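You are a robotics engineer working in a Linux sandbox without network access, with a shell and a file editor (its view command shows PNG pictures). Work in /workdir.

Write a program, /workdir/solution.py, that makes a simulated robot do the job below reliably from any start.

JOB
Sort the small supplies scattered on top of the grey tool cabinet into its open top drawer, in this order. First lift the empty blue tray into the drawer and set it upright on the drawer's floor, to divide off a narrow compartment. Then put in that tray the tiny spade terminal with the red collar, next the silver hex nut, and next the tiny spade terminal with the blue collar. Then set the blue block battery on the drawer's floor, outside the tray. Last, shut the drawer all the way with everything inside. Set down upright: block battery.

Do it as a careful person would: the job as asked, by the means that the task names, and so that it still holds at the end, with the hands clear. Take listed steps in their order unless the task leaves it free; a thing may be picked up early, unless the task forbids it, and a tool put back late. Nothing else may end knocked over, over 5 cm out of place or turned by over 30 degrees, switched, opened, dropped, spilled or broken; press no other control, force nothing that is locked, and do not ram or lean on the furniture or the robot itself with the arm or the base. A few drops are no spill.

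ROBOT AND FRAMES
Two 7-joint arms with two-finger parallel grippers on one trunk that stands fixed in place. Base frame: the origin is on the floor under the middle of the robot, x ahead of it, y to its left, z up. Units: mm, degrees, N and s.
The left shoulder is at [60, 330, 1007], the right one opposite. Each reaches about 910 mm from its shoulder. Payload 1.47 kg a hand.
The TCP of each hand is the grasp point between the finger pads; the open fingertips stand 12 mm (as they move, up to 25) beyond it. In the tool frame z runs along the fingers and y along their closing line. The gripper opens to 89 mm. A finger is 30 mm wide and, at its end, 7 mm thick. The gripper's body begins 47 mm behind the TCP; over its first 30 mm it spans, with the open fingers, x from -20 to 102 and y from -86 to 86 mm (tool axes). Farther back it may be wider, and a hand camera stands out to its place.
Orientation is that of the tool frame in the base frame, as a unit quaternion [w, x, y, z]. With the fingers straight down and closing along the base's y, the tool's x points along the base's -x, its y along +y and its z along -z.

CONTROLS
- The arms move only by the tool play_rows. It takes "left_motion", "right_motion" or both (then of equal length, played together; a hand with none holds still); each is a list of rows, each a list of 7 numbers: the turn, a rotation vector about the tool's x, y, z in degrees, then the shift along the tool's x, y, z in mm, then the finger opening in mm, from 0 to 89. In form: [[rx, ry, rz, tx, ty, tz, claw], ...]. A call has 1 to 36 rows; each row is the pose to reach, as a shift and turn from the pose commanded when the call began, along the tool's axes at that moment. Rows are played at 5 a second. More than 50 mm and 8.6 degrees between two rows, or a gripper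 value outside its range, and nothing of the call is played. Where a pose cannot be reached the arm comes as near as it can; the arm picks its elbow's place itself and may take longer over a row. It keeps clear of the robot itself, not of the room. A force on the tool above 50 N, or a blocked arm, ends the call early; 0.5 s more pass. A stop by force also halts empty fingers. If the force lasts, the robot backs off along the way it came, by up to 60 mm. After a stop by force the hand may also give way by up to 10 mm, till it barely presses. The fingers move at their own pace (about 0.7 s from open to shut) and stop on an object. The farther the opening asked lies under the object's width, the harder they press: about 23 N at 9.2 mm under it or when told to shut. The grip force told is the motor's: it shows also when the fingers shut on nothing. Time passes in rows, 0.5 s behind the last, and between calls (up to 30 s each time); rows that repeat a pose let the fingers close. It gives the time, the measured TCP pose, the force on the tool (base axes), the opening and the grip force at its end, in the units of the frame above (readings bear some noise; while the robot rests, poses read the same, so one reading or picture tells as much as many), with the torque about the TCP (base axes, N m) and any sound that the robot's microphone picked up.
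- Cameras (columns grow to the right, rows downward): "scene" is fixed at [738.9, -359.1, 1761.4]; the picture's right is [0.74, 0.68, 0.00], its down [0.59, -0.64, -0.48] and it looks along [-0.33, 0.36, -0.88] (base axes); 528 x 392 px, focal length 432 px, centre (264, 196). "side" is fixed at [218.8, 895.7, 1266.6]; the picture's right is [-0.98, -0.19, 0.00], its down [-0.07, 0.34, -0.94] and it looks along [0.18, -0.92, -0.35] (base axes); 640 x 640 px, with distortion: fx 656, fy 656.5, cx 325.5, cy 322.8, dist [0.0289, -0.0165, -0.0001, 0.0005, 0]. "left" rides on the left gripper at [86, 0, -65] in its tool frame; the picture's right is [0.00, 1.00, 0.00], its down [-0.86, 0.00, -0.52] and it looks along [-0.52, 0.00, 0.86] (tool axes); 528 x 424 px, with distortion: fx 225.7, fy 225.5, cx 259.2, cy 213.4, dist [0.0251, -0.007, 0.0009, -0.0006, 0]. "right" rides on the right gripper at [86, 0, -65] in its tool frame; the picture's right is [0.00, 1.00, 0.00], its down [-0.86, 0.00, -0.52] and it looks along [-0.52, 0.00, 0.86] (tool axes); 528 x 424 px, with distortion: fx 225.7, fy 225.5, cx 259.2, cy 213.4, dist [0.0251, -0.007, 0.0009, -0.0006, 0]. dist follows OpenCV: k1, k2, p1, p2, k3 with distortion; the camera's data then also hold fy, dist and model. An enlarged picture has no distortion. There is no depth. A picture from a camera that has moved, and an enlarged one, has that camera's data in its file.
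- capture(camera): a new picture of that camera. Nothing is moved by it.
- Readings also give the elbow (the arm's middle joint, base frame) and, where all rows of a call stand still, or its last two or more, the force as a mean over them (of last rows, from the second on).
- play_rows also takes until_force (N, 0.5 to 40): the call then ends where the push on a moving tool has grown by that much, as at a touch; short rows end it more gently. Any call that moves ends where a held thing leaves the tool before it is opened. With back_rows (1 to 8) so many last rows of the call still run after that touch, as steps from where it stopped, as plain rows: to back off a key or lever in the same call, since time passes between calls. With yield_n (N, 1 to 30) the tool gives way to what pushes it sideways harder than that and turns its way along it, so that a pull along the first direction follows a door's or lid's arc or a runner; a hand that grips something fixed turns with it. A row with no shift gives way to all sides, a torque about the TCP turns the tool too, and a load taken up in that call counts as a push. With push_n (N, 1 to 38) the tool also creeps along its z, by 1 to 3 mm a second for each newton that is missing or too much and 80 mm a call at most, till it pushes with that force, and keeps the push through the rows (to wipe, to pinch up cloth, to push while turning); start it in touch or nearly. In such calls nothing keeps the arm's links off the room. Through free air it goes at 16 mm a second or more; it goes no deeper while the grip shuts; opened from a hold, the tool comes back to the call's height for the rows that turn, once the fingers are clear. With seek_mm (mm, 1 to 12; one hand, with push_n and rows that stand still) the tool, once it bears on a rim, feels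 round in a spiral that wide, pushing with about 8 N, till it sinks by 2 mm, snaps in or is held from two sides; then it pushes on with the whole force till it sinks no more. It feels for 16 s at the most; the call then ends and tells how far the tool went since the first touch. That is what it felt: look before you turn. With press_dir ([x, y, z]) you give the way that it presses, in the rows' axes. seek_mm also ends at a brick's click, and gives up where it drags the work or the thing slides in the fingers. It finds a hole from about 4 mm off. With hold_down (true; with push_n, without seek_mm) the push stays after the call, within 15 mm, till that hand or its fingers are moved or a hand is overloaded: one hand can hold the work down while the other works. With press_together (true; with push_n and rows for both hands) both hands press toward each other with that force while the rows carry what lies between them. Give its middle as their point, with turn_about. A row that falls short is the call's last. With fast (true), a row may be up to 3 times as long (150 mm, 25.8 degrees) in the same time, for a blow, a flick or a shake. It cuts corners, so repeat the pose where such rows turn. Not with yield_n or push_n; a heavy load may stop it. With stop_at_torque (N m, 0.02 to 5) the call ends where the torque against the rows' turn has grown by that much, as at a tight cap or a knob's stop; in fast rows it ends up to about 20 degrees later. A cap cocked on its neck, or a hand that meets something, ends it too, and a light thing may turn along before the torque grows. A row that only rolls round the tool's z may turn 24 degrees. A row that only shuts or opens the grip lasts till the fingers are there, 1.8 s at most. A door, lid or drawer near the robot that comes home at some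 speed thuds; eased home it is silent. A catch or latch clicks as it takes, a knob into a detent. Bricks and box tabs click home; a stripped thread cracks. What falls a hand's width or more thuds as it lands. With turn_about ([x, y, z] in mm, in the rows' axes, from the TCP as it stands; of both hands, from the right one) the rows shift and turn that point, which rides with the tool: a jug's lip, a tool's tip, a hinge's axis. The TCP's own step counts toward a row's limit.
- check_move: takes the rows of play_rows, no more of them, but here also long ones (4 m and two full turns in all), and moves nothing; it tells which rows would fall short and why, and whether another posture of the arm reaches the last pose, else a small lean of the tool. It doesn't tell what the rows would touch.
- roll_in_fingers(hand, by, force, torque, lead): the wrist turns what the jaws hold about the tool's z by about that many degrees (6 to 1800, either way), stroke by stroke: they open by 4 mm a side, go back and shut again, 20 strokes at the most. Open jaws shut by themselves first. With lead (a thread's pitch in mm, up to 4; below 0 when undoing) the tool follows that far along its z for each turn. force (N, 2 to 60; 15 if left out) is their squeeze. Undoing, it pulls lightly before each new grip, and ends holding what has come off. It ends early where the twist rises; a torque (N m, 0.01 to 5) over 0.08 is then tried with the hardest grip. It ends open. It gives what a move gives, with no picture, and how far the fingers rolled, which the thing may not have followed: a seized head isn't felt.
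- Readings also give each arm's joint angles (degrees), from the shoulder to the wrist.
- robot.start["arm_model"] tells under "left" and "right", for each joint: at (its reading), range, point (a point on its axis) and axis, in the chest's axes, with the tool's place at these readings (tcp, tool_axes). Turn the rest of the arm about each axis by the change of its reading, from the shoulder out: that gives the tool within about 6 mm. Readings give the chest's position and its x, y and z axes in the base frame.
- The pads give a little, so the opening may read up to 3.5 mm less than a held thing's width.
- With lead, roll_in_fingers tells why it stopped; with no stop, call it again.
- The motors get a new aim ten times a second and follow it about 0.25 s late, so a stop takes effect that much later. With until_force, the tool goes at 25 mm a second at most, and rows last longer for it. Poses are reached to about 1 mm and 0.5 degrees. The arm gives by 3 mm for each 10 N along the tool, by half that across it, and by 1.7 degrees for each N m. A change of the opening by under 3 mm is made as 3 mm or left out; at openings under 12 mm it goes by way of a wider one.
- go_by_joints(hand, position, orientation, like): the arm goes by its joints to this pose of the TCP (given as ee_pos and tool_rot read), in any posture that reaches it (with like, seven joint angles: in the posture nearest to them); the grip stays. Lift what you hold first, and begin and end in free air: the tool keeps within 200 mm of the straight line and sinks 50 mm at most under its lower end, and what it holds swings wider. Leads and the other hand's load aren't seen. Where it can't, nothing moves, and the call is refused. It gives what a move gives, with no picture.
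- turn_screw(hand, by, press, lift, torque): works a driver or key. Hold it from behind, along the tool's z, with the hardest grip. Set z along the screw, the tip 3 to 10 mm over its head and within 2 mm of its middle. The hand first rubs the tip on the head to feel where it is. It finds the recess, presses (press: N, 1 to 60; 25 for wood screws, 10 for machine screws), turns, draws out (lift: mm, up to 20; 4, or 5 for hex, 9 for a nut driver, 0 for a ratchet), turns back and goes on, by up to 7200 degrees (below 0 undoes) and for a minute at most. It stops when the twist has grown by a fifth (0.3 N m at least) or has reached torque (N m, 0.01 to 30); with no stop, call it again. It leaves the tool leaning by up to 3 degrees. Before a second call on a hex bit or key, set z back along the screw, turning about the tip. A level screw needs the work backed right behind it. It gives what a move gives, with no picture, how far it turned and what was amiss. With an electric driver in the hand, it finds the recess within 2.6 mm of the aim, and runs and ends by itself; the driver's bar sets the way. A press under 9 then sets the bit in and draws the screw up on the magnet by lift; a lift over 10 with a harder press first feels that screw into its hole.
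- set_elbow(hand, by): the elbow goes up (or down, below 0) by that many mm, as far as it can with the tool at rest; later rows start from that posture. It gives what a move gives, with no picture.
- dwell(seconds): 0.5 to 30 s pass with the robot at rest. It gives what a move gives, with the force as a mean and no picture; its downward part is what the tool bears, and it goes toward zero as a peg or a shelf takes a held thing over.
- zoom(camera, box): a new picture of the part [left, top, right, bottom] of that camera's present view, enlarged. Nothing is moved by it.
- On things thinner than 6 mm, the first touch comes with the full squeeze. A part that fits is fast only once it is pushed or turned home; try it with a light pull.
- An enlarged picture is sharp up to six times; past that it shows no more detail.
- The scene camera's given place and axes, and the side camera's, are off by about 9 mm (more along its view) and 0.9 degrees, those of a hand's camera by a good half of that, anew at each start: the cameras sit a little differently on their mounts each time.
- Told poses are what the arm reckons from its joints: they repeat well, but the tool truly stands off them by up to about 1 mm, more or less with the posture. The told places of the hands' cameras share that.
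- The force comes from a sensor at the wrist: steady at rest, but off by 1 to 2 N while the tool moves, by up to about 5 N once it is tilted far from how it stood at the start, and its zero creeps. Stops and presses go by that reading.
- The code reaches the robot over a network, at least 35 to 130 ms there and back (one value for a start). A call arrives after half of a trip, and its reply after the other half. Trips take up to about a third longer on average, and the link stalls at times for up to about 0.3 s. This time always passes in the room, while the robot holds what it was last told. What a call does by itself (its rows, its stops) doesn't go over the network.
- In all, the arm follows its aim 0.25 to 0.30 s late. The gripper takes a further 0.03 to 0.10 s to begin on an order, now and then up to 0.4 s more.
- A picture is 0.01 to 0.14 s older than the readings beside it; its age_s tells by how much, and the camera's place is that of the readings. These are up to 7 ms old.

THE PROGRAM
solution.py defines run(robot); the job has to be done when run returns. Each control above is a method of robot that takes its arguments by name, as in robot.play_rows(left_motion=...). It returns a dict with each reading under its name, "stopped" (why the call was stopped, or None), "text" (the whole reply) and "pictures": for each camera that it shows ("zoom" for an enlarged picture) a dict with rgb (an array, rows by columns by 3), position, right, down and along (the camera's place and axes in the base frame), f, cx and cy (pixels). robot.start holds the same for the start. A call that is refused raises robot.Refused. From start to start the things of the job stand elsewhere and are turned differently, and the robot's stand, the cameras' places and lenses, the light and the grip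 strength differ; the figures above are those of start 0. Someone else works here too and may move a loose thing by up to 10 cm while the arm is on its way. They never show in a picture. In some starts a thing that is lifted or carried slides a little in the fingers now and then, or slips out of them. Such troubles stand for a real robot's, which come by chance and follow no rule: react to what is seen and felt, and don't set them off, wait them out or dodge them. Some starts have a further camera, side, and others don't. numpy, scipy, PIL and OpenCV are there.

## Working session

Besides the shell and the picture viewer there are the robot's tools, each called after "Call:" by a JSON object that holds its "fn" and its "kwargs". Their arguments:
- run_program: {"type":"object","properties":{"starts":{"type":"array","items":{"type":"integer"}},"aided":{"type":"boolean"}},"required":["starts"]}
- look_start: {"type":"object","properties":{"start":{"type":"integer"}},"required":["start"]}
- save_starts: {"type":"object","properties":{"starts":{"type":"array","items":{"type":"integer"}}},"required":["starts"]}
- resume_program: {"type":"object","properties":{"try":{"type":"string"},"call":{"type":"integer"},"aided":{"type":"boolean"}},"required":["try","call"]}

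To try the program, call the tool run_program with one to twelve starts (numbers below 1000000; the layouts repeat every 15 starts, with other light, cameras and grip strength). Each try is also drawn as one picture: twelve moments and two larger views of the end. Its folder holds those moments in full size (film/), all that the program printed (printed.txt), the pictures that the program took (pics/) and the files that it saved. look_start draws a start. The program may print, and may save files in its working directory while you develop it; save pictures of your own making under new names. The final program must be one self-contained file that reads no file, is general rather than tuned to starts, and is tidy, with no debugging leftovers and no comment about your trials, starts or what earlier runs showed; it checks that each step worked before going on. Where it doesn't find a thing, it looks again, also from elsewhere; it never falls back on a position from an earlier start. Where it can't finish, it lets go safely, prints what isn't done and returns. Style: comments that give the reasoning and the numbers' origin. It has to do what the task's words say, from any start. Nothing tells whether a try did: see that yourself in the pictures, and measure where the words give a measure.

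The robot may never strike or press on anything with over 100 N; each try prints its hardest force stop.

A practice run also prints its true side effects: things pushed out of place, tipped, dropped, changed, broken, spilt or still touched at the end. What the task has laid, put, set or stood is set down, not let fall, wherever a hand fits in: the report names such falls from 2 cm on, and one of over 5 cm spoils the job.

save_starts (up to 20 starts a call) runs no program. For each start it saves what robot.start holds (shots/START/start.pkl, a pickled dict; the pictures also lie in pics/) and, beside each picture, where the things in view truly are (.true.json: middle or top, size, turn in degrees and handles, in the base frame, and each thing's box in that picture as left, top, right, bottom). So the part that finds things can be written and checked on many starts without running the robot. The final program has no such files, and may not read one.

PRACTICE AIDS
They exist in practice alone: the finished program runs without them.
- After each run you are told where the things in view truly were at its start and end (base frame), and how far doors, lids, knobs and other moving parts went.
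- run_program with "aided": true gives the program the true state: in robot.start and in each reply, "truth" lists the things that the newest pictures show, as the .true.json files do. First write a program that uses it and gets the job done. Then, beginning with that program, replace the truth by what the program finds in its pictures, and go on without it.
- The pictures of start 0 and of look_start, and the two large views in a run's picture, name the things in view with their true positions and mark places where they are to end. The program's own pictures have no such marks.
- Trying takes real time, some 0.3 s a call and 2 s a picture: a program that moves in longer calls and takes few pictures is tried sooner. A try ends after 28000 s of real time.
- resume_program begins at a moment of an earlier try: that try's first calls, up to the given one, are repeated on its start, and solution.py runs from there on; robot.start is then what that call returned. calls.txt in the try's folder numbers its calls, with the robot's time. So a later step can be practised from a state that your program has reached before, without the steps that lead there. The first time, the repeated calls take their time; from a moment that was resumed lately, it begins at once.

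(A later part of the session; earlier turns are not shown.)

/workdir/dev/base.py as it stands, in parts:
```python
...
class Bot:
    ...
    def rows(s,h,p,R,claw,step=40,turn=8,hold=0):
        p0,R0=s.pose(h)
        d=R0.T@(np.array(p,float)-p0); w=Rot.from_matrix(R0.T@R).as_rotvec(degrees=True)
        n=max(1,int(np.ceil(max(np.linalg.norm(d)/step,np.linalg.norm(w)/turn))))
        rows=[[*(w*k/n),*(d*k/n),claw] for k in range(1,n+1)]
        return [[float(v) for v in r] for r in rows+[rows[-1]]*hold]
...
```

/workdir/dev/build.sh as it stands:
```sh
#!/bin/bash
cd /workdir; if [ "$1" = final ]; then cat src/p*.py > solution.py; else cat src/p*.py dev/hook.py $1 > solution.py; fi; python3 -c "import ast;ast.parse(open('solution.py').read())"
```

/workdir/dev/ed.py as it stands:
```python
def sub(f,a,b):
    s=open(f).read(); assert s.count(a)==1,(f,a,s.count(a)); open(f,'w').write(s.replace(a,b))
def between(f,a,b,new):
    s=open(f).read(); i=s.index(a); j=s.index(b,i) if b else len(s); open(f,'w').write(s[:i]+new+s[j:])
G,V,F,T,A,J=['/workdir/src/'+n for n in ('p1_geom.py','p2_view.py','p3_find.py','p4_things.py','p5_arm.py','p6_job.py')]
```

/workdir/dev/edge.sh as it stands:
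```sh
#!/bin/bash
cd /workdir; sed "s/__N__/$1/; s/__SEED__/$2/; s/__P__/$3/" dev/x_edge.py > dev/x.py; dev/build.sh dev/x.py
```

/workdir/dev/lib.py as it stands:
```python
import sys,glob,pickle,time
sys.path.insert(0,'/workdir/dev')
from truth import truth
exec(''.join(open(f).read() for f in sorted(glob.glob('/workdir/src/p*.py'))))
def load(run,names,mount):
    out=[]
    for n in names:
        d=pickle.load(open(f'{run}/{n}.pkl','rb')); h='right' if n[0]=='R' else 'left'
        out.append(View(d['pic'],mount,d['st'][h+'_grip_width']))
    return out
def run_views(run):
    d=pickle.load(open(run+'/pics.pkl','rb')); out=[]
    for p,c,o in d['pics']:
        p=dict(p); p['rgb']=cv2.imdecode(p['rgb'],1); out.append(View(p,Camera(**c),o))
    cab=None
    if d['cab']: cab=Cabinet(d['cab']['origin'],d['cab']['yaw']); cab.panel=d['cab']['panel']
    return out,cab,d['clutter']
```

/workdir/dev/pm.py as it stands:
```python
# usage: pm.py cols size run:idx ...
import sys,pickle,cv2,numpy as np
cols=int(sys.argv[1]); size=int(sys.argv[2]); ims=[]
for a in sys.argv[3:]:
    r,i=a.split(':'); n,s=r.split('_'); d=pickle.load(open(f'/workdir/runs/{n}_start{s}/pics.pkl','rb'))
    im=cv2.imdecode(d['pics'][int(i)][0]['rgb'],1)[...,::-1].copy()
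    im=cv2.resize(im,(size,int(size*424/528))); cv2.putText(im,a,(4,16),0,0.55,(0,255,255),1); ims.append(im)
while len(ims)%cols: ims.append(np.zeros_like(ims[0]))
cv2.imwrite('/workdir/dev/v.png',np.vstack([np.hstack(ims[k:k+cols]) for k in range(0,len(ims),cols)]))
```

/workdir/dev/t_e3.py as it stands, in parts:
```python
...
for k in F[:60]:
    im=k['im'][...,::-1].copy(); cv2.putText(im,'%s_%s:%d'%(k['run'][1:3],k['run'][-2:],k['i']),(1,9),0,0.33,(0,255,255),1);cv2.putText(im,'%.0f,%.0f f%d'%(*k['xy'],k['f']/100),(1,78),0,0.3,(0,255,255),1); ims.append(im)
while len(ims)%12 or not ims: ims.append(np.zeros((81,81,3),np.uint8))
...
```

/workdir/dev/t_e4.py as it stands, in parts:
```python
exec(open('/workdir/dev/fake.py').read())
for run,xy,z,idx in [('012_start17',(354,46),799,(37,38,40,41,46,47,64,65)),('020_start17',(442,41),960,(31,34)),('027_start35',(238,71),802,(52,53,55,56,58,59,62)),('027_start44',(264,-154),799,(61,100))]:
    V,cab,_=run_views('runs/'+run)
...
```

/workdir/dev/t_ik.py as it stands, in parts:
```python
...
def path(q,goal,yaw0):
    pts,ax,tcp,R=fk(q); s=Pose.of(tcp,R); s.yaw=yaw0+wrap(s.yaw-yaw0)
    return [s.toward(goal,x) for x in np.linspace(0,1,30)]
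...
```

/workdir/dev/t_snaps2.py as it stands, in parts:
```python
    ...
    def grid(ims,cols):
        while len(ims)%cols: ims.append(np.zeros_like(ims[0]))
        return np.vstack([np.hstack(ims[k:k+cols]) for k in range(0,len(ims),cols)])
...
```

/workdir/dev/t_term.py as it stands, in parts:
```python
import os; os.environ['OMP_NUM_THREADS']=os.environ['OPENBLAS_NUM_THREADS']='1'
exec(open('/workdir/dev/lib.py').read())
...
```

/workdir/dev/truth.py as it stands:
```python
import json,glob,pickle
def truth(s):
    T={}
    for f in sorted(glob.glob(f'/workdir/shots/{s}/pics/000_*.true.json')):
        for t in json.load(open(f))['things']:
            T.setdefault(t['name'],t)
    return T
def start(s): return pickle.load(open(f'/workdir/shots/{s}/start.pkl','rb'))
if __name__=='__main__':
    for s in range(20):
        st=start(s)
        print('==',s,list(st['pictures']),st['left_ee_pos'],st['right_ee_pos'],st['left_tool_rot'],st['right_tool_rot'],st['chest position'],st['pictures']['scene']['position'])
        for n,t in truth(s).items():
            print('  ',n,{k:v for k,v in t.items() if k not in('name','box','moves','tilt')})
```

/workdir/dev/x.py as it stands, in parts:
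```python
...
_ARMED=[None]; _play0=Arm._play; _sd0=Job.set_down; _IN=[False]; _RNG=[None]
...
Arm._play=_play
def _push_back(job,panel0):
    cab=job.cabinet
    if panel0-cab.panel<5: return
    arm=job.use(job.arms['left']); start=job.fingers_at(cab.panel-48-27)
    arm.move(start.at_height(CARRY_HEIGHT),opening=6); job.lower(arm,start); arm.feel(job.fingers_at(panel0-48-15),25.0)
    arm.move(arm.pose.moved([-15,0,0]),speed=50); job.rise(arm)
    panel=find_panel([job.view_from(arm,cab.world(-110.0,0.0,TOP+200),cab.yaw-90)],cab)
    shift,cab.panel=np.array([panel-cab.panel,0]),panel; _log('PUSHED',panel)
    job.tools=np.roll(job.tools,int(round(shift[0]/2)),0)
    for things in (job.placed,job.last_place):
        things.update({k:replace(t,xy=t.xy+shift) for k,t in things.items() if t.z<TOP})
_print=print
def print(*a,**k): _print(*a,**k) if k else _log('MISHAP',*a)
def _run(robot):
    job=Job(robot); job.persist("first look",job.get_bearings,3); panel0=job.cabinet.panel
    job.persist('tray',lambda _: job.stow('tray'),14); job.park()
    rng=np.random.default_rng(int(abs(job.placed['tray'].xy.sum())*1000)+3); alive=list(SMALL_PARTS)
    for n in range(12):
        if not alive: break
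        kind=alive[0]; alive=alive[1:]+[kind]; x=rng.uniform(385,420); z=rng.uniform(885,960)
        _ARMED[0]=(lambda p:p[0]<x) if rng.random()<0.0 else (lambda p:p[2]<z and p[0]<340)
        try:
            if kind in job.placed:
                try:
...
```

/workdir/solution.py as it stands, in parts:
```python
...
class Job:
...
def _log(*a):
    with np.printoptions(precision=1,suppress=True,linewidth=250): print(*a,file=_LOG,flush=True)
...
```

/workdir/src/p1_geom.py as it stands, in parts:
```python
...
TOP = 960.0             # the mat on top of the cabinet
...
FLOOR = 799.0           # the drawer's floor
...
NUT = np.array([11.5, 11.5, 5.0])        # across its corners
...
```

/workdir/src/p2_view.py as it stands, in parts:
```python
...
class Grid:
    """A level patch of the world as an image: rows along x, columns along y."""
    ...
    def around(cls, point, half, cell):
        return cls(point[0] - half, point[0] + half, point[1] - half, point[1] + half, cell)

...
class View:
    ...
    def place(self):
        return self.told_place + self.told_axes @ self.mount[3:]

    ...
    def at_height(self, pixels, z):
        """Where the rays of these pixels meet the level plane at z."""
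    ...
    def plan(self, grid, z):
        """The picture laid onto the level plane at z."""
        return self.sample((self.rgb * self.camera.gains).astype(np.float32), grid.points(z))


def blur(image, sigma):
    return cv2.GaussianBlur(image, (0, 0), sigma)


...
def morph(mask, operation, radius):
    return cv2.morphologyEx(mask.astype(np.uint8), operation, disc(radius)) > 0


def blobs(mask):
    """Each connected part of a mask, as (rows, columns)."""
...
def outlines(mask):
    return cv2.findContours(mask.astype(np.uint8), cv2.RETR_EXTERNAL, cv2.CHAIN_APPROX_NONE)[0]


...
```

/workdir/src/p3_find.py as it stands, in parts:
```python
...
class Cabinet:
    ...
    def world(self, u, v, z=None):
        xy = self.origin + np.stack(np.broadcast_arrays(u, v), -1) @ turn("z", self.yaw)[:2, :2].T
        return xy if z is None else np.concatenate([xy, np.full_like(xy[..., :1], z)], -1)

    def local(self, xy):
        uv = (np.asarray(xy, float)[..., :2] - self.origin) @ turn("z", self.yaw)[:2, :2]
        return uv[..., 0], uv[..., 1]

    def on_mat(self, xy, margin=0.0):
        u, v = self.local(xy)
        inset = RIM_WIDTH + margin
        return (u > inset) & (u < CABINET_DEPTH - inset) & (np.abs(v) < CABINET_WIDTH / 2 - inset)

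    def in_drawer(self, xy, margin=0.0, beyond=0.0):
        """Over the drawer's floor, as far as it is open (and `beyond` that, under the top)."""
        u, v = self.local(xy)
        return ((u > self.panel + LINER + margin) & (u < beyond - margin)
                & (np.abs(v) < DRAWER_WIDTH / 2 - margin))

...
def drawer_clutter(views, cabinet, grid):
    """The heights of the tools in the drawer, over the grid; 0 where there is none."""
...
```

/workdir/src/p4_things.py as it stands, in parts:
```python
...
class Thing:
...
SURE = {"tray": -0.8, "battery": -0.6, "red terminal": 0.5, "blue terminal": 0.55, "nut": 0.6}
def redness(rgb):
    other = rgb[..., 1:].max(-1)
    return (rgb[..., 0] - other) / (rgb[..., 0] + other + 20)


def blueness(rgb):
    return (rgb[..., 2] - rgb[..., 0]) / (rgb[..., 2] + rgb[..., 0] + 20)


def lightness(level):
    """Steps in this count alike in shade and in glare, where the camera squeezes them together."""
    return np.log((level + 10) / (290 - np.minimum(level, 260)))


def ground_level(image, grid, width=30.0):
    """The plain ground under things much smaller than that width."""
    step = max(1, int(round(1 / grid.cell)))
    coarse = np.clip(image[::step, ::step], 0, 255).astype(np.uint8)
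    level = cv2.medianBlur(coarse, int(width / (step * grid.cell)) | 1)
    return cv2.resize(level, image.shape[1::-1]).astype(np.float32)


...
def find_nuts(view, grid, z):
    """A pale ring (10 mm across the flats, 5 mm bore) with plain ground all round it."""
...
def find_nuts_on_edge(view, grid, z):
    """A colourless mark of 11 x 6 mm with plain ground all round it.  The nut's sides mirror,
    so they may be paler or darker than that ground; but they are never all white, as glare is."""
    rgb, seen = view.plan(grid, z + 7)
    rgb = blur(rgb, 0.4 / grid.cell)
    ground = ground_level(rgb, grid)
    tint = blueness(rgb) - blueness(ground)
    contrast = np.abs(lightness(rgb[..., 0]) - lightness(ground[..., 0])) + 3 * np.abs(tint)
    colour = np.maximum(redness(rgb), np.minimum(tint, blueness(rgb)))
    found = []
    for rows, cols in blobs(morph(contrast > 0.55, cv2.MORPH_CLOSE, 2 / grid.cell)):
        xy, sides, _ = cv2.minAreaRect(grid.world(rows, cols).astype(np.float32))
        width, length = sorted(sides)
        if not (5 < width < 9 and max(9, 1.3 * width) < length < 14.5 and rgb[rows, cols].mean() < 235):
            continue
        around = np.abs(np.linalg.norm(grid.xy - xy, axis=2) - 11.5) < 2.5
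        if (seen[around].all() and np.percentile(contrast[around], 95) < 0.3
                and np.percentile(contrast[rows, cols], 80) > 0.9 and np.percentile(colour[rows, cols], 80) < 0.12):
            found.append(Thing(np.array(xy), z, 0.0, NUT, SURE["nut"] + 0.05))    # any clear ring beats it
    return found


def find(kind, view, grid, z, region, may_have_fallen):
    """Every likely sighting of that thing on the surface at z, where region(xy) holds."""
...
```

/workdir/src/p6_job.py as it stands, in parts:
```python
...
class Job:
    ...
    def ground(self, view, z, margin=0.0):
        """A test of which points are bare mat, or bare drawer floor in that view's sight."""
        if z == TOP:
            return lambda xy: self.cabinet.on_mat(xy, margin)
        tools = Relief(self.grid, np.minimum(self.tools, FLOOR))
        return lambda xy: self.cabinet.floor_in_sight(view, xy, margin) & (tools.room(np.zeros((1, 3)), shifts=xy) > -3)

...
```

```bash
cd /workdir && for s in 39 43; do echo == $s; grep "plan_setting\|sight \[tray" runs/029_start$s/log.txt | grep "h22" | sed 's/.*-> //' | cut -c1-110 | awk '{k=substr($0,1,9); if(k!=p) print; p=k}' | head -8; done; python3 - <<'E'
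exec(open('/workdir/dev/lib.py').read())
ims=[]
for s in (39,43):
    V,cab,tools=run_views('runs/029_start%d'%s); x,y=cab.origin; grid=Grid(x-340,x+540,y-440,y+440,2.0); tools=drawer_clutter(V[6:9],cab,grid)
    g=Grid(220,430,-190,210,0.65); im=np.clip(V[7].plan(g,FLOOR+9)[0],0,255).astype(np.uint8)[...,::-1].copy()
    c=np.round((g.xy-grid.origin)/2).astype(int); m=tools[c[...,0],c[...,1]]>0
    cv2.drawContours(im,outlines(m),-1,(0,255,0),1); ims.append(im)
cv2.imwrite('dev/v.png',np.hstack(ims))
E
```

```text
== 39
Thing(592.6,68.8 z960 yaw-39 s0.76 h22) 0.1s
[Pose(328.6,54.7,830.3 y90 p0 r0) Thing(285.1,54.6 z799 yaw90 s0.00 h22)] 0.8s
Thing(283.3,56.7 z799 yaw-90 s0.84 h22) 0.1s
Thing(284.3,57.1 z799 yaw90 s0.80 h22) 0.5s
Thing(282.8,56.7 z799 yaw90 s0.51 h22) 0.4s
Thing(284.3,56.5 z799 yaw-90 s0.72 h22) 0.4s
Thing(283.4,56.9 z799 yaw90 s0.49 h22) 0.4s
Thing(284.8,56.8 z799 yaw-90 s0.72 h22) 0.5s
== 43
Thing(607.9,-186.5 z960 yaw-85 s0.82 h22) 0.1s
Thing(608.2,-185.7 z960 yaw-85 s0.28 h22) 0.1s
[Pose(330.2,54.9,830.3 y-90 p0 r0) Thing(286.7,54.9 z799 yaw90 s0.00 h22)] 0.9s
Thing(286.4,55.1 z799 yaw-89 s0.81 h22) 0.1s
Thing(284.8,54.8 z799 yaw-89 s0.03 h22) 0.4s
Thing(287.0,55.4 z799 yaw-89 s0.77 h22) 0.5s
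None 0.4s
Thing(286.6,55.0 z799 yaw-89 s0.62 h22) 0.4s
```

View /workdir/dev/v.png

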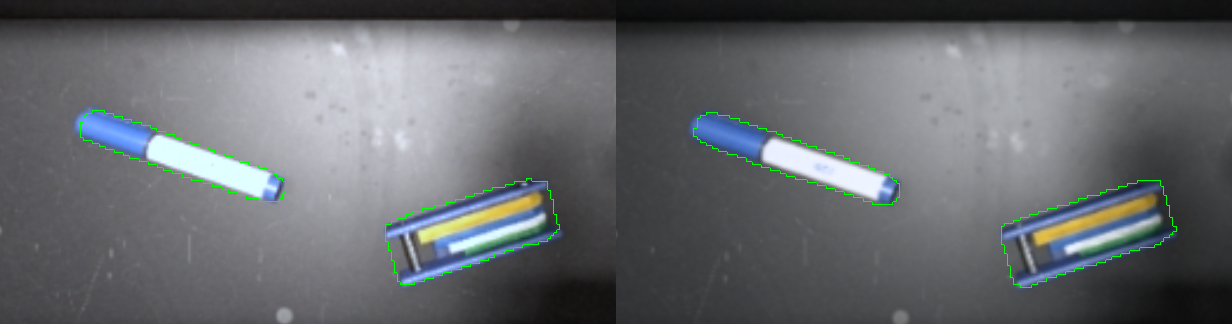

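```bash
cd /workdir && for a in 40:438 43:92; do s=${a%:*}; n=${a#*:}; sed -n "$n,$((n+22))p" runs/029_start$s/log.txt | grep "> sight" | head -4 | cut -c1-120; done
```

```text
  > sight [nut left view94 Thing(294.3,48.5 z799 yaw0 s1.61 h5) 15] -> None 0.2s
  > sight [nut left view94 Thing(294.3,48.5 z799 yaw0 s1.61 h5) 120] -> None 0.6s
  > sight [nut left view97 Thing(294.3,48.5 z799 yaw0 s1.61 h5) 15] -> None 0.2s
  > sight [nut left view97 Thing(294.3,48.5 z799 yaw0 s1.61 h5) 120] -> None 0.6s
  > sight [red terminal left view22 Thing(286.5,86.8 z799 yaw-156 s0.99 h5) 15] -> None 0.1s
  > sight [red terminal left view22 Thing(286.5,86.8 z799 yaw-156 s0.99 h5) 120] -> None 0.2s
  > sight [red terminal left view25 Thing(286.5,86.8 z799 yaw-156 s0.99 h5) 15] -> None 0.1s
  > sight [red terminal left view25 Thing(286.5,86.8 z799 yaw-156 s0.99 h5) 120] -> None 0.2s
```

```bash
cd /workdir && python3 dev/pm.py 2 560 029_40:96 029_43:24
```

```text
(no output)
```

View /workdir/dev/v.png

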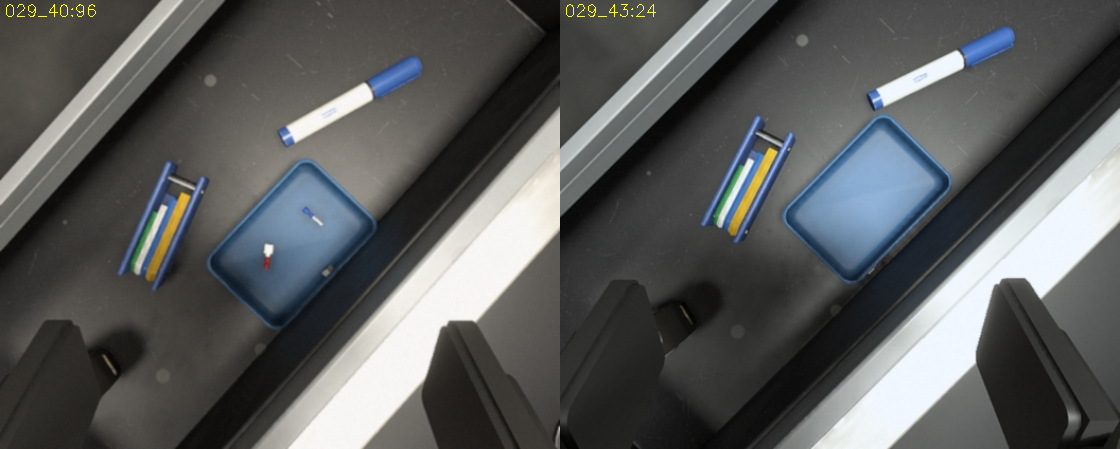

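```bash
cd /workdir && cat > dev/t_e5.py <<'E'
exec(open('/workdir/dev/lib.py').read())
V,cab,_=run_views('runs/029_start40'); xy=(237,47); rows=[[],[]]
for i in range(94,140):
    v=V[i]; g=Grid.around(xy,20,0.35); rgb,seen=v.plan(g,809)
    if seen.mean()>0.9 and v.focal[0]>300 and len(rows[0])<10:
        im=np.clip(rgb,0,255).astype(np.uint8)[...,::-1].copy(); cv2.putText(im,'%d f%d'%(i,v.focal[0]),(2,12),0,0.4,(0,255,255),1); rows[0].append(im)
        b=blueness(blur(rgb,1.1)); rows[1].append(cv2.cvtColor(np.digitize(b,[0.08,0.14,0.2]).astype(np.uint8)*85,cv2.COLOR_GRAY2BGR))
cv2.imwrite('dev/v.png',np.vstack([np.hstack(r) for r in rows]))
E
python3 dev/t_e5.py
```

```text
(no output)
```

View /workdir/dev/v.png

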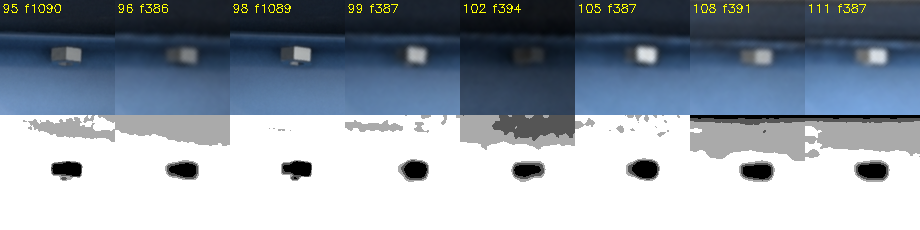

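```bash
cd /workdir && python3 - <<'E'
exec(open('/workdir/dev/ed.py').read())
sub(T,'''    tint = blueness(rgb) - blueness(ground)
    contrast = np.abs(lightness(rgb[..., 0]) - lightness(ground[..., 0])) + 3 * np.abs(tint)
    colour = np.maximum(redness(rgb), np.minimum(tint, blueness(rgb)))
''','''    blue, tint = blueness(rgb), blueness(rgb) - blueness(ground)
    # In the tray only the colour counts, because its walls cast shade.
    contrast = np.where(blueness(ground) > 0.15, 8 * (0.17 - blue),
                        np.abs(lightness(rgb[..., 0]) - lightness(ground[..., 0])) + 3 * np.abs(tint))
    colour = np.maximum(redness(rgb), np.minimum(tint, blue))
''')
sub(T,'''        around = np.abs(np.linalg.norm(grid.xy - xy, axis=2) - 11.5) < 2.5
        if (seen[around].all() and np.percentile(contrast[around], 95) < 0.3''','''        around = np.abs(np.linalg.norm(grid.xy - xy, axis=2) - 11) < 2
        if (seen[around].all() and np.percentile(contrast[around], 90) < 0.3''')
E
cat > dev/t_e6.py <<'E'
import os; os.environ['OMP_NUM_THREADS']=os.environ['OPENBLAS_NUM_THREADS']='1'
exec(open('/workdir/dev/lib.py').read())
import multiprocessing as mp
cv2.setNumThreads(1)
TRUE={'012_start17':([(354,46)],36),'020_start17':([(442,41)],30),'027_start35':([(238,71),(288,72)],51),'029_start40':([(237,47)],94)}
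def f(run):
    try: V,cab,_=run_views('runs/'+run)
    except Exception: return []
    res=[]
    for i,v in enumerate(V):
        if v.focal[0]<300 or cab is None: continue
        c=v.at_height(np.array([264.,212]),TOP); z=TOP if cab.local(c)[0]>0 else FLOOR
        c=v.at_height(np.array([264.,212]),z); r=np.clip(264/v.focal[0]*(v.place[2]-z),30,154)
        for t in find_nuts_on_edge(v,Grid.around(c,r+10,0.25 if r<45 else 0.5),z):
            if not (cab.on_mat(t.xy) if z==TOP else cab.in_drawer(t.xy+[50,0],0,100) or cab.in_drawer(t.xy)): continue
            if any(n.score>0.6 and np.linalg.norm(n.xy-t.xy)<5 for n in find_nuts(v,Grid.around(t.xy,20,0.5),z)): continue
            T=TRUE.get(run); true=bool(T and i>=T[1] and min(np.linalg.norm(t.xy-p) for p in T[0])<9)
            res.append((run,i,true,t.xy,np.clip(v.plan(Grid.around(t.xy,16,0.4),z+7)[0],0,255).astype(np.uint8)))
    return res
runs=['012_start17','020_start17']+[os.path.basename(r) for r in sorted(glob.glob('runs/02[136789]_*'))]
with mp.Pool() as p: R=sum(p.map(f,runs,1),[])
print({r:sum(k[2] for k in R if k[0]==r) for r in TRUE}); F=[k for k in R if not k[2]]; print(len(F)); ims=[]
for run,i,_,xy,im in F[::max(1,len(F)//42)][:42]:
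    im=im[...,::-1].copy(); cv2.putText(im,'%s_%s:%d'%(run[1:3],run[-2:],i),(1,9),0,0.33,(0,255,255),1); ims.append(im)
while len(ims)%14 or not ims: ims.append(np.zeros((81,81,3),np.uint8))
cv2.imwrite('/workdir/dev/v.png',np.vstack([np.hstack(ims[i:i+14]) for i in range(0,len(ims),14)]))
E
python3 dev/t_e6.py
```

```text
{'012_start17': 4, '020_start17': 2, '027_start35': 4, '029_start40': 9}
29
```

View /workdir/dev/v.png

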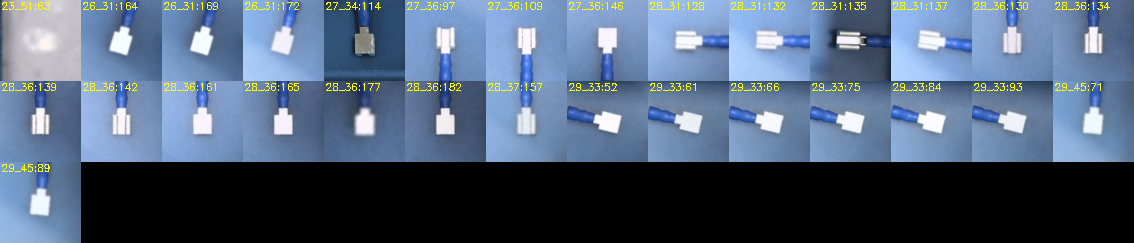

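```bash
cd /workdir && python3 - <<'E'
exec(open('/workdir/dev/ed.py').read())
between(T,'''def find_nuts_on_edge''','''def find(kind''','''def find_nuts_on_edge(view, grid, z):
    """A colourless mark of 11 x 6 mm with plain ground all round it, and no collar.  The nut's sides
    mirror, so they may be paler or darker than that ground; but they are never as white as glare."""
    rgb, seen = view.plan(grid, z + 7)
    rgb = blur(rgb, 0.4 / grid.cell)
    ground, blue = ground_level(rgb, grid), blueness(rgb)
    tint = blue - blueness(ground)
    colour = np.maximum(redness(rgb), np.minimum(tint, blue))
    by_light = np.abs(lightness(rgb[..., 0]) - lightness(ground[..., 0])) + 3 * np.abs(tint)
    by_colour = 8 * (0.17 - blue)   # in the shade of the tray's wall, only the want of blue tells
    found = []
    for contrast in (by_light, by_colour):
        for mark in blobs(morph(contrast > 0.55, cv2.MORPH_CLOSE, 2 / grid.cell)):
            xy, sides, _ = cv2.minAreaRect(grid.world(*mark).astype(np.float32))
            width, length = sorted(sides)
            if not (5 < width < 9 and max(9, 1.3 * width) < length < 14.5 and rgb[mark].mean() < 225):
                continue
            distance = np.linalg.norm(grid.xy - xy, axis=2)
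            around = (distance > 9) & (distance < 13)
            if (seen[around].all() and np.percentile(contrast[around], 90) < 0.3
                    and np.percentile(contrast[mark], 80) > 0.9 and np.percentile(colour[distance < 13], 97) < 0.12):
                found.append(Thing(np.array(xy), z, 0.0, NUT, SURE["nut"] + 0.05))    # any clear ring beats it
    return found


''')
E
python3 dev/t_e6.py
```

```text
{'012_start17': 4, '020_start17': 2, '027_start35': 16, '029_start40': 9}
11
```

View /workdir/dev/v.png

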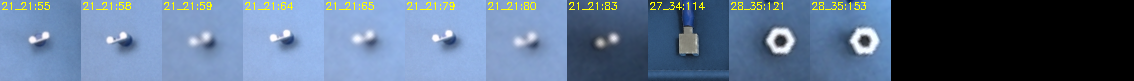

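```bash
cd /workdir && python3 - <<'E'
s=open('dev/x_edge.py').read()
s=s[:s.index('def _push_back')]+'''
_print=print
def print(*a,**k): _print(*a,**k) if k else (_log('MISHAP',*a),_print(*a))
_st=Job.stow; _ONCE=set()
def _stow(s,kind):
    if kind in __KINDS__ and kind not in _ONCE:
        _ONCE.add(kind); x=np.random.default_rng(int(abs(s.cabinet.origin.sum())*1e4)+len(_ONCE)).uniform(385,430); _ARMED[0]=lambda p:p[0]<x
    r=_st(s,kind)
    if r: _log('RESULT',kind,'ok')
    return r
Job.stow=_stow
'''
open('dev/x_full.py','w').write(s)
E
cat > dev/full.sh <<'E'
#!/bin/bash
cd /workdir; sed "s/__KINDS__/$1/" dev/x_full.py > dev/x.py; dev/build.sh dev/x.py
E
chmod +x dev/full.sh; dev/full.sh "['nut']"; python3 -c "exec(open('/workdir/solution.py').read().replace(\"open('log.txt','w')\",\"open('/tmp/l','w')\"))"
```

```text
(no output)
```

Call:
{"fn": "run_program", "kwargs": {"starts": [34,41,42,46]}}

```text
start 34: the program ran to its end; ended at 471 s after 342 calls; force stops 0; side effects: none; picture: runs/030_start34/film.png
truly, at the start (base frame, mm): small parts tray middle [587.0, 6.0, 971.0], turned 9.0 degrees; top tool cabinet drawer inside top [431.0, 10.0, 799.0], turned -90.0 degrees; red spade terminal middle [515.0, 289.0, 962.0], turned 17.0 degrees; hex nut middle [456.0, -9.0, 962.0], turned -123.0 degrees; blue spade terminal middle [569.0, -99.0, 962.0], turned 10.0 degrees; block battery middle [699.0, -106.0, 984.0], turned 41.0 degrees; top tool cabinet drawer middle [331.0, 10.0, 841.0], slid to 200.0 (shut 0.0, open 375.0); kitchen scale tare button middle [578.0, 152.0, 979.0], slid to -0.0 (shut 0.0, open 2.0); tape measure middle [334.0, 223.0, 832.0], turned -105.0 degrees; kitchen scale middle [662.0, 210.0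, 969.0], turned -88.0 degrees; hex key set middle [370.0, 65.0, 813.0], turned -72.0 degrees
truly, at the end (base frame, mm): small parts tray middle [285.0, 4.0, 810.0], turned -90.0 degrees; top tool cabinet drawer inside top [431.0, 10.0, 799.0], turned -90.0 degrees; red spade terminal middle [289.0, 37.0, 805.0], turned -1.0 degrees; hex nut middle [415.0, -107.0, 972.0], turned -160.0 degrees; blue spade terminal middle [569.0, -99.0, 962.0], turned 10.0 degrees; block battery middle [699.0, -106.0, 984.0], turned 41.0 degrees; top tool cabinet drawer middle [331.0, 10.0, 841.0], slid to 200.0 (shut 0.0, open 375.0); alcohol bottle cap middle [600.0, 510.0, 968.0], turned -110.0 degrees; kitchen scale tare button middle [578.0, 152.0, 979.0], slid to -0.0 (shut 0.0, open 2.0); alcohol bottle middle [600.0, 510.0, 916.0], turned -110.0 degrees; kitchen scale middle [662.0, 210.0, 969.0], turned -88.0 degrees
truly, parts that move: top tool cabinet drawer slides from 0 (shut) to 375 (open) mm: 200 at the start, 200 to 200 on the way, 200 at the end; kitchen scale tare button slides from 0 (shut) to 2 (open) mm: -0 at the start, -0 to -0 on the way, -0 at the end; second tool cabinet drawer slides from 0 (shut) to 375 (open) mm: 0 at the start, 0 to 0 on the way, 0 at the end; third tool cabinet drawer slides from 0 (shut) to 375 (open) mm: 0 at the start, 0 to 0 on the way, 0 at the end
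nut: forced slip
nut: it is no longer where it was seen
Not done (the nut wasn't found): the nut isn't put away, the blue terminal isn't put away, the battery isn't put away, the drawer isn't shut

start 41: the program ran to its end; ended at 434 s after 219 calls; force stops 0; side effects: blue terminal was dropped, not set down; picture: runs/030_start41/film.png
truly, at the start (base frame, mm): small parts tray middle [543.0, 71.0, 971.0], turned 153.0 degrees; top tool cabinet drawer inside top [431.0, 60.0, 799.0], turned -90.0 degrees; red spade terminal middle [551.0, 213.0, 962.0], turned 61.0 degrees; hex nut middle [640.0, 195.0, 962.0], turned 165.0 degrees; blue spade terminal middle [671.0, 183.0, 962.0], turned 101.0 degrees; block battery middle [549.0, 173.0, 984.0], turned 9.0 degrees; top tool cabinet drawer middle [331.0, 60.0, 841.0], slid to 200.0 (shut 0.0, open 375.0); marker pen middle [321.0, -73.0, 808.0], turned -109.0 degrees; hex key set middle [370.0, 115.0, 813.0], turned -72.0 degrees; kitchen scale tare button middle [626.0, 256.0, 979.0], slid to -0.0 (shut 0.0, open 2.0); tape measure middle [334.0, 273.0, 832.0], turned -105.0 degrees
truly, at the end (base frame, mm): small parts tray middle [488.0, 53.0, 810.0], turned -90.0 degrees; red spade terminal middle [492.0, 84.0, 805.0], turned 0.0 degrees; hex nut middle [493.0, 38.0, 805.0], turned -14.0 degrees; blue spade terminal middle [516.0, 102.0, 805.0], turned -177.0 degrees; block battery middle [575.0, -134.0, 823.0], turned 180.0 degrees; top tool cabinet drawer middle [531.0, 60.0, 841.0], slid to -0.0 (shut 0.0, open 375.0); kitchen scale tare button middle [626.0, 256.0, 979.0], slid to -0.0 (shut 0.0, open 2.0); alcohol bottle cap middle [600.0, 560.0, 968.0], turned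 -110.0 degrees; kitchen scale middle [710.0, 314.0, 969.0], turned -88.0 degrees
truly, parts that move: top tool cabinet drawer slides from 0 (shut) to 375 (open) mm: 200 at the start, -0 to 250.5 on the way, -0 at the end; kitchen scale tare button slides from 0 (shut) to 2 (open) mm: -0 at the start, -0 to -0 on the way, -0 at the end; second tool cabinet drawer slides from 0 (shut) to 375 (open) mm: 0 at the start, 0 to 0 on the way, 0 at the end; third tool cabinet drawer slides from 0 (shut) to 375 (open) mm: 0 at the start, 0 to 0 on the way, 0 at the end
nut: forced slip
blue terminal: stopped in row 22 (left hand): the held thing left the tool; the commanded pose is now the measured one
Done: everything is in the drawer, and the drawer is shut.

start 42: the program ran to its end; ended at 551 s after 320 calls; force stops 0; side effects: none; picture: runs/030_start42/film.png
truly, at the start (base frame, mm): small parts tray middle [543.0, -39.0, 971.0], turned 102.0 degrees; top tool cabinet drawer inside top [431.0, 60.0, 799.0], turned -90.0 degrees; red spade terminal middle [590.0, 339.0, 962.0], turned -64.0 degrees; hex nut middle [507.0, -168.0, 962.0], turned 165.0 degrees; blue spade terminal middle [432.0, -150.0, 962.0], turned -6.0 degrees; block battery middle [683.0, -40.0, 984.0], turned -114.0 degrees; top tool cabinet drawer middle [331.0, 60.0, 841.0], slid to 200.0 (shut 0.0, open 375.0); marker pen middle [321.0, -73.0, 808.0], turned -109.0 degrees; kitchen scale tare button middle [626.0, 137.0, 979.0], slid to -0.0 (shut 0.0, open 2.0)
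truly, at the end (base frame, mm): small parts tray middle [238.0, 54.0, 810.0], turned -90.0 degrees; top tool cabinet drawer inside top [381.0, 60.0, 799.0], turned -90.0 degrees; red spade terminal middle [241.0, 92.0, 805.0], turned 4.0 degrees; hex nut middle [232.0, 47.0, 805.0], turned -51.0 degrees; blue spade terminal middle [420.0, -153.0, 971.0], turned 180.0 degrees; block battery middle [683.0, -40.0, 984.0], turned -114.0 degrees; top tool cabinet drawer middle [281.0, 60.0, 841.0], slid to 249.8 (shut 0.0, open 375.0); alcohol bottle cap middle [600.0, 560.0, 968.0], turned -110.0 degrees
truly, parts that move: top tool cabinet drawer slides from 0 (shut) to 375 (open) mm: 200 at the start, 200 to 250.8 on the way, 249.8 at the end; kitchen scale tare button slides from 0 (shut) to 2 (open) mm: -0 at the start, -0 to -0 on the way, -0 at the end; second tool cabinet drawer slides from 0 (shut) to 375 (open) mm: 0 at the start, 0 to 0 on the way, 0 at the end; third tool cabinet drawer slides from 0 (shut) to 375 (open) mm: 0 at the start, 0 to 0 on the way, 0 at the end
nut: forced slip
nut: it is no longer where it was seen
blue terminal: stopped in row 8 (right hand): the held thing left the tool; the commanded pose is now the measured one
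blue terminal: it isn't in the fingers
blue terminal: it isn't in the fingers
Not done (the blue terminal wasn't found): the blue terminal isn't put away, the battery isn't put away, the drawer isn't shut

start 46: the program ran to its end; ended at 461 s after 262 calls; force stops 0; side effects: none; picture: runs/030_start46/film.png
truly, at the start (base frame, mm): small parts tray middle [618.0, 32.0, 971.0], turned -98.0 degrees; top tool cabinet drawer inside top [431.0, 60.0, 799.0], turned -90.0 degrees; red spade terminal middle [462.0, -7.0, 962.0], turned 81.0 degrees; hex nut middle [505.0, -49.0, 962.0], turned -5.0 degrees; blue spade terminal middle [539.0, -14.0, 962.0], turned -109.0 degrees; block battery middle [449.0, 148.0, 984.0], turned -143.0 degrees; top tool cabinet drawer middle [331.0, 60.0, 841.0], slid to 200.0 (shut 0.0, open 375.0); marker pen middle [321.0, -73.0, 808.0], turned -109.0 degrees; hex key set middle [370.0, 115.0, 813.0], turned -72.0 degrees
truly, at the end (base frame, mm): small parts tray middle [484.0, 54.0, 810.0], turned 90.0 degrees; red spade terminal middle [492.0, 26.0, 805.0], turned -174.0 degrees; hex nut middle [490.0, 53.0, 808.0], turned 180.0 degrees; blue spade terminal middle [494.0, 86.0, 805.0], turned 179.0 degrees; block battery middle [514.0, 200.0, 823.0], turned -90.0 degrees; top tool cabinet drawer middle [531.0, 60.0, 841.0], slid to -0.0 (shut 0.0, open 375.0); alcohol bottle cap middle [600.0, 560.0, 968.0], turned -110.0 degrees; kitchen scale tare button middle [626.0, 231.0, 979.0], slid to -0.0 (shut 0.0, open 2.0); kitchen scale middle [710.0, 289.0, 969.0], turned -88.0 degrees
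truly, parts that move: top tool cabinet drawer slides from 0 (shut) to 375 (open) mm: 200 at the start, -0 to 200 on the way, -0 at the end; kitchen scale tare button slides from 0 (shut) to 2 (open) mm: -0 at the start, -0 to -0 on the way, -0 at the end; second tool cabinet drawer slides from 0 (shut) to 375 (open) mm: 0 at the start, 0 to 0 on the way, 0 at the end; third tool cabinet drawer slides from 0 (shut) to 375 (open) mm: 0 at the start, 0 to 0 on the way, 0 at the end
tray: stopped in row 7 (left hand): the held thing left the tool; the commanded pose is now the measured one
red terminal: stopped in row 9 (right hand): the held thing left the tool; the commanded pose is now the measured one
nut: forced slip
nut: it is no longer where it was seen
battery: it is no longer where it was seen
Done: everything is in the drawer, and the drawer is shut.
```

```bash
cd /workdir && ls runs/030_start41; python3 dev/drops.py runs/030* | cut -c1-300; grep -n -B12 -A3 "MISHAP blue" runs/030_start41/log.txt | grep -v " view" | cut -c1-210
```

```text
calls.txt
film
film.png
log.txt
pics
pics.pkl
printed.txt
solution.py
34:131 nut@419,-107,1055 >578,162/0 [it is no longer where it was] [the nut isn't put away, the ]
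41:133 nut@372,-28,1055 >372,-29/0 PULL >322,-29/0 pick2 >T
42:134 nut@402,-36,1054 >403,-36/0 PULL >352,-36/0 [it is no longer where it was] >353,-36/0 pick2 >T
46:190 nut@419,-61,1054 >462,-102/0 [it is no longer where it was] >463,-102/0 pick0 >T
4 drops 0 failed
224-144 t295.0 l 6 uf4.0 [671.6, 183.6, 993.5] F [-0.3, -0.3, 0.1] w 20.7 0.0 q3 7 q4 68 q7 -64 ey 292 
225-145 t297.1 l 10 uf2.5 [671.0, 183.4, 985.1] F [-0.1, -0.1, 0.7] w 20.7 0.2 q3 7 q4 69 q7 -64 ey 292 TOUCH
226-146 t298.3 l 3  [671.1, 183.4, 985.1] F [-0.2, 0.0, 2.4] w 20.7 0.0 q3 7 q4 70 q7 -64 ey 292 
227-147 t299.9 l 3  [670.9, 183.4, 984.9] F [0.0, -0.2, 2.3] w 7.1 28.1 q3 7 q4 70 q7 -64 ey 292 
228-148 t302.1 l 8  [670.6, 181.6, 1016.9] F [-0.5, -0.4, -0.2] w 7.1 27.3 q3 7 q4 63 q7 -64 ey 291 
229-  > pick_up [blue terminal Thing(671.2,181.5 z960 yaw-80 s1.00 h5) left Grasp(Pose(671.2,181.5,985.6 y-80 p0 r0) o21 c0.7)] -> None 0.1s
230-149 t303.5 l 4  [670.8, 181.6, 1054.5] F [-0.4, -0.2, 0.2] w 7.1 27.8 q3 7 q4 53 q7 -64 ey 287 
231-  > plan_setting [left] -> [Pose(248.3,62.5,827.9 y90 p0 r0) Thing(248.4,64.3 z802 yaw90 s0.00 h5)] 0.7s
232-  > way_in [left Pose(248.3,62.5,1055.0 y90 p0 r0)] -> [Pose(449.9,27.7,1055.0 y5 p0 r0) Pose(248.3,62.5,1055.0 y90 p0 r0)] 0.1s
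233-150 t309.4 l 22  [306.4, 49.4, 1056.2] F [-0.6, 0.1, 0.3] w 0.0 22.7 q3 15 q4 123 q7 110 ey 348 stopped in row 22 (left hand): the held thing left the tool; the commanded pose is now the measured one heard:
234-  ! set_down [left] Mishap('stopped in row 22 (left hand): the held thing left the tool; the commanded pose is now the measured one')
235:MISHAP blue terminal: stopped in row 22 (left hand): the held thing left the tool; the commanded pose is now the measured one
236-151 t312.6 l 13  [424.2, 394.6, 1296.7] F [-0.7, -0.2, 0.1] w 88.7 0.0 q3 -24 q4 62 q7 1 ey 341 
237-152 t313.9 l 0  [424.2, 394.1, 1296.6] F [-0.3, 0.0, 0.2] w 88.7 0.1 q3 -3 q4 62 q7 0 ey 337 
238-  > recover [] -> None 0.0s
```

```bash
cd /workdir && for r in runs/023_start44 runs/023_start50 runs/023_start51; do echo == $r; grep -B1 "^     held" $r/log.txt | grep -v "^--" | awk '/^     held/{sub(/thought.*yaw/,"yaw"); print p "  " $0; next} {p=$1" "$2" "$3" "$4; for(i=1;i<=NF;i++) if($i=="w") p=p" w"$(i+1)}' | sed 's/  */ /g' | cut -c1-120 | head -32; done
```

```text
== runs/023_start44
36 t67.7 r 9 w2.8 held [ 0.4 43. 20.2] yaw 26.0 tilt 0 [697.0, -171.0, 1020.0]
37 t69.0 r 3 w2.8 held [ 0.7 42.7 20.3] yaw 26.0 tilt 0 [690.0, -173.0, 1035.0]
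38 t73.8 r 17 w2.8 held [-1.1 43.6 20.5] yaw -90.0 tilt 1 [285.0, 3.0, 1032.0]
39 t81.7 r 36 w2.8 held [-1.7 43.7 20.3] yaw -90.0 tilt 1 [285.0, 3.0, 857.0]
40 t83.4 r 5 w2.8 held [-1.2 43.6 20.6] yaw -90.0 tilt 0 [285.0, 3.0, 832.0]
41 t86.8 r 18 w2.8 held [-1.9 42.7 20.7] yaw -90.0 tilt 0 [286.0, 4.0, 810.0]
62 t125.9 r 8 w7.2 held [ 0.8 0.4 22.6] yaw -76.0 tilt 3 [639.0, -51.0, 994.0]
63 t127.3 r 4 w7.2 held [ 0.2 0.8 22.1] yaw -76.0 tilt 3 [638.0, -52.0, 1033.0]
64 t132.1 r 16 w0.0 held [109.9 -25.9 251.6] yaw 29.0 tilt 93 [402.0, 2.0, 803.0]
== runs/023_start50
35 t65.2 r 9 w2.8 held [ 0.6 43.6 21.2] yaw 74.0 tilt 0 [635.0, -85.0, 1020.0]
36 t66.5 r 3 w2.8 held [ 0.2 43.7 21. ] yaw 74.0 tilt 0 [635.0, -85.0, 1033.0]
37 t72.1 r 21 w2.8 held [ 0.4 43.5 21. ] yaw -75.0 tilt 1 [314.0, 34.0, 1032.0]
38 t73.3 r 3 w2.8 held [ 0.5 43.1 20.8] yaw -90.0 tilt 0 [285.0, 50.0, 1035.0]
39 t81.2 r 36 w2.8 held [-0.1 43.3 20.9] yaw -90.0 tilt 0 [286.0, 51.0, 856.0]
40 t82.8 r 5 w2.8 held [-0.5 43. 21.1] yaw -90.0 tilt 1 [285.0, 51.0, 830.0]
41 t86.0 r 17 w2.8 held [ 0.2 42.6 20.9] yaw -90.0 tilt 0 [286.0, 51.0, 810.0]
62 t123.0 l 8 w7.5 held [ 0.2 -0.1 23. ] yaw -100.0 tilt 3 [501.0, 148.0, 994.0]
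63 t124.4 l 4 w7.5 held [ 0.4 0.1 23.7] yaw -100.0 tilt 3 [501.0, 148.0, 1032.0]
64 t129.1 l 15 w7.5 held [-0.7 0. 23.1] yaw 0.0 tilt 3 [293.0, 18.0, 1032.0]
67 t136.2 l 36 w0.0 held [-11. 71.2 105.9] yaw -102.0 tilt 169 [283.0, -54.0, 802.0]
== runs/023_start51
36 t67.2 l 9 w2.8 held [11.9 43.5 20.6] yaw 13.0 tilt 0 [668.0, 13.0, 1020.0]
37 t68.5 l 3 w2.8 held [12.2 43.2 21. ] yaw 13.0 tilt 0 [661.0, 17.0, 1033.0]
38 t73.2 l 16 w2.8 held [12.5 43.9 21.1] yaw -90.0 tilt 0 [281.0, 49.0, 1033.0]
39 t81.0 l 36 w2.8 held [11.6 44.1 20.5] yaw -90.0 tilt 0 [282.0, 49.0, 857.0]
40 t82.7 l 5 w2.8 held [12. 43.6 20.5] yaw -90.0 tilt 0 [281.0, 48.0, 831.0]
41 t85.9 l 17 w2.8 held [11.8 43.6 20.1] yaw -90.0 tilt 0 [282.0, 48.0, 810.0]
60 t117.7 l 8 w7.6 held [ 1.3 0.1 23.2] yaw -79.0 tilt 3 [653.0, 121.0, 994.0]
61 t119.1 l 4 w7.6 held [ 0.8 0.1 22.7] yaw -79.0 tilt 3 [653.0, 121.0, 1032.0]
62 t124.2 l 17 w7.6 held [ 1.2 -0.2 23.1] yaw 0.0 tilt 3 [292.0, 19.0, 1030.0]
65 t132.6 l 36 w7.3 held [ 1.1 0.5 22.8] yaw 0.0 tilt 3 [293.0, 19.0, 852.0]
66 t134.3 l 5 w7.3 held [ 1. -0.5 23.3] yaw 0.0 tilt 3 [292.0, 18.0, 827.0]
67 t137.8 l 18 w7.3 held [ 1.1 -0.5 22.7] yaw 0.0 tilt 3 [293.0, 19.0, 805.0]
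68 t139.0 l 3 w7.3 held [ 1.4 -0.5 22.9] yaw 0.0 tilt 3 [293.0, 19.0, 806.0]
89 t170.4 l 8 w11.5 held [ 0.1 0.4 22.4] yaw -37.0 tilt 1 [469.0, 342.0, 994.0]
90 t171.9 l 4 w11.5 held [ 0.2 0.4 22.7] yaw -37.0 tilt 1 [469.0, 342.0, 1033.0]
91 t176.3 l 15 w11.5 held [ 0.1 0.3 23. ] yaw -37.0 tilt 0 [294.0, 47.0, 1030.0]
94 t184.8 l 36 w11.5 held [ 0.6 -0. 22.8] yaw -37.0 tilt 0 [293.0, 48.0, 852.0]
95 t186.4 l 5 w11.5 held [-0.2 0.4 22.3] yaw -37.0 tilt 0 [292.0, 48.0, 827.0]
96 t189.7 l 17 w11.5 held [ 0.2 -0.1 22.9] yaw -36.0 tilt 0 [293.0, 48.0, 805.0]
97 t190.9 l 3 w11.5 held [ 0.5 0.1 23.1] yaw -37.0 tilt 0 [293.0, 48.0, 806.0]
118 t223.5 l 8 w7.3 held [ 1.7 0.1 23. ] yaw 115.0 tilt 3 [481.0, 193.0, 994.0]
119 t224.9 l 4 w7.3 held [ 1.5 0. 23.3] yaw 115.0 tilt 3 [482.0, 193.0, 1032.0]
120 t228.4 l 11 w7.3 held [ 2.5 -0.4 24. ] yaw 180.0 tilt 1 [294.0, 81.0, 1030.0]
123 t236.9 l 36 w7.3 held [ 2.4 -0. 24.3] yaw 180.0 tilt 0 [295.0, 80.0, 851.0]
124 t238.6 l 5 w7.3 held [ 2. -0.2 23.7] yaw 180.0 tilt 1 [294.0, 80.0, 826.0]
125 t241.5 l 17 w3.1 held [ 2.8 0.1 25.1] yaw -171.0 tilt 21 [295.0, 79.0, 806.0]
126 t242.8 l 3 w3.1 held [ 2.9 0.4 25.4] yaw -171.0 tilt 22 [295.0, 79.0, 807.0]
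```

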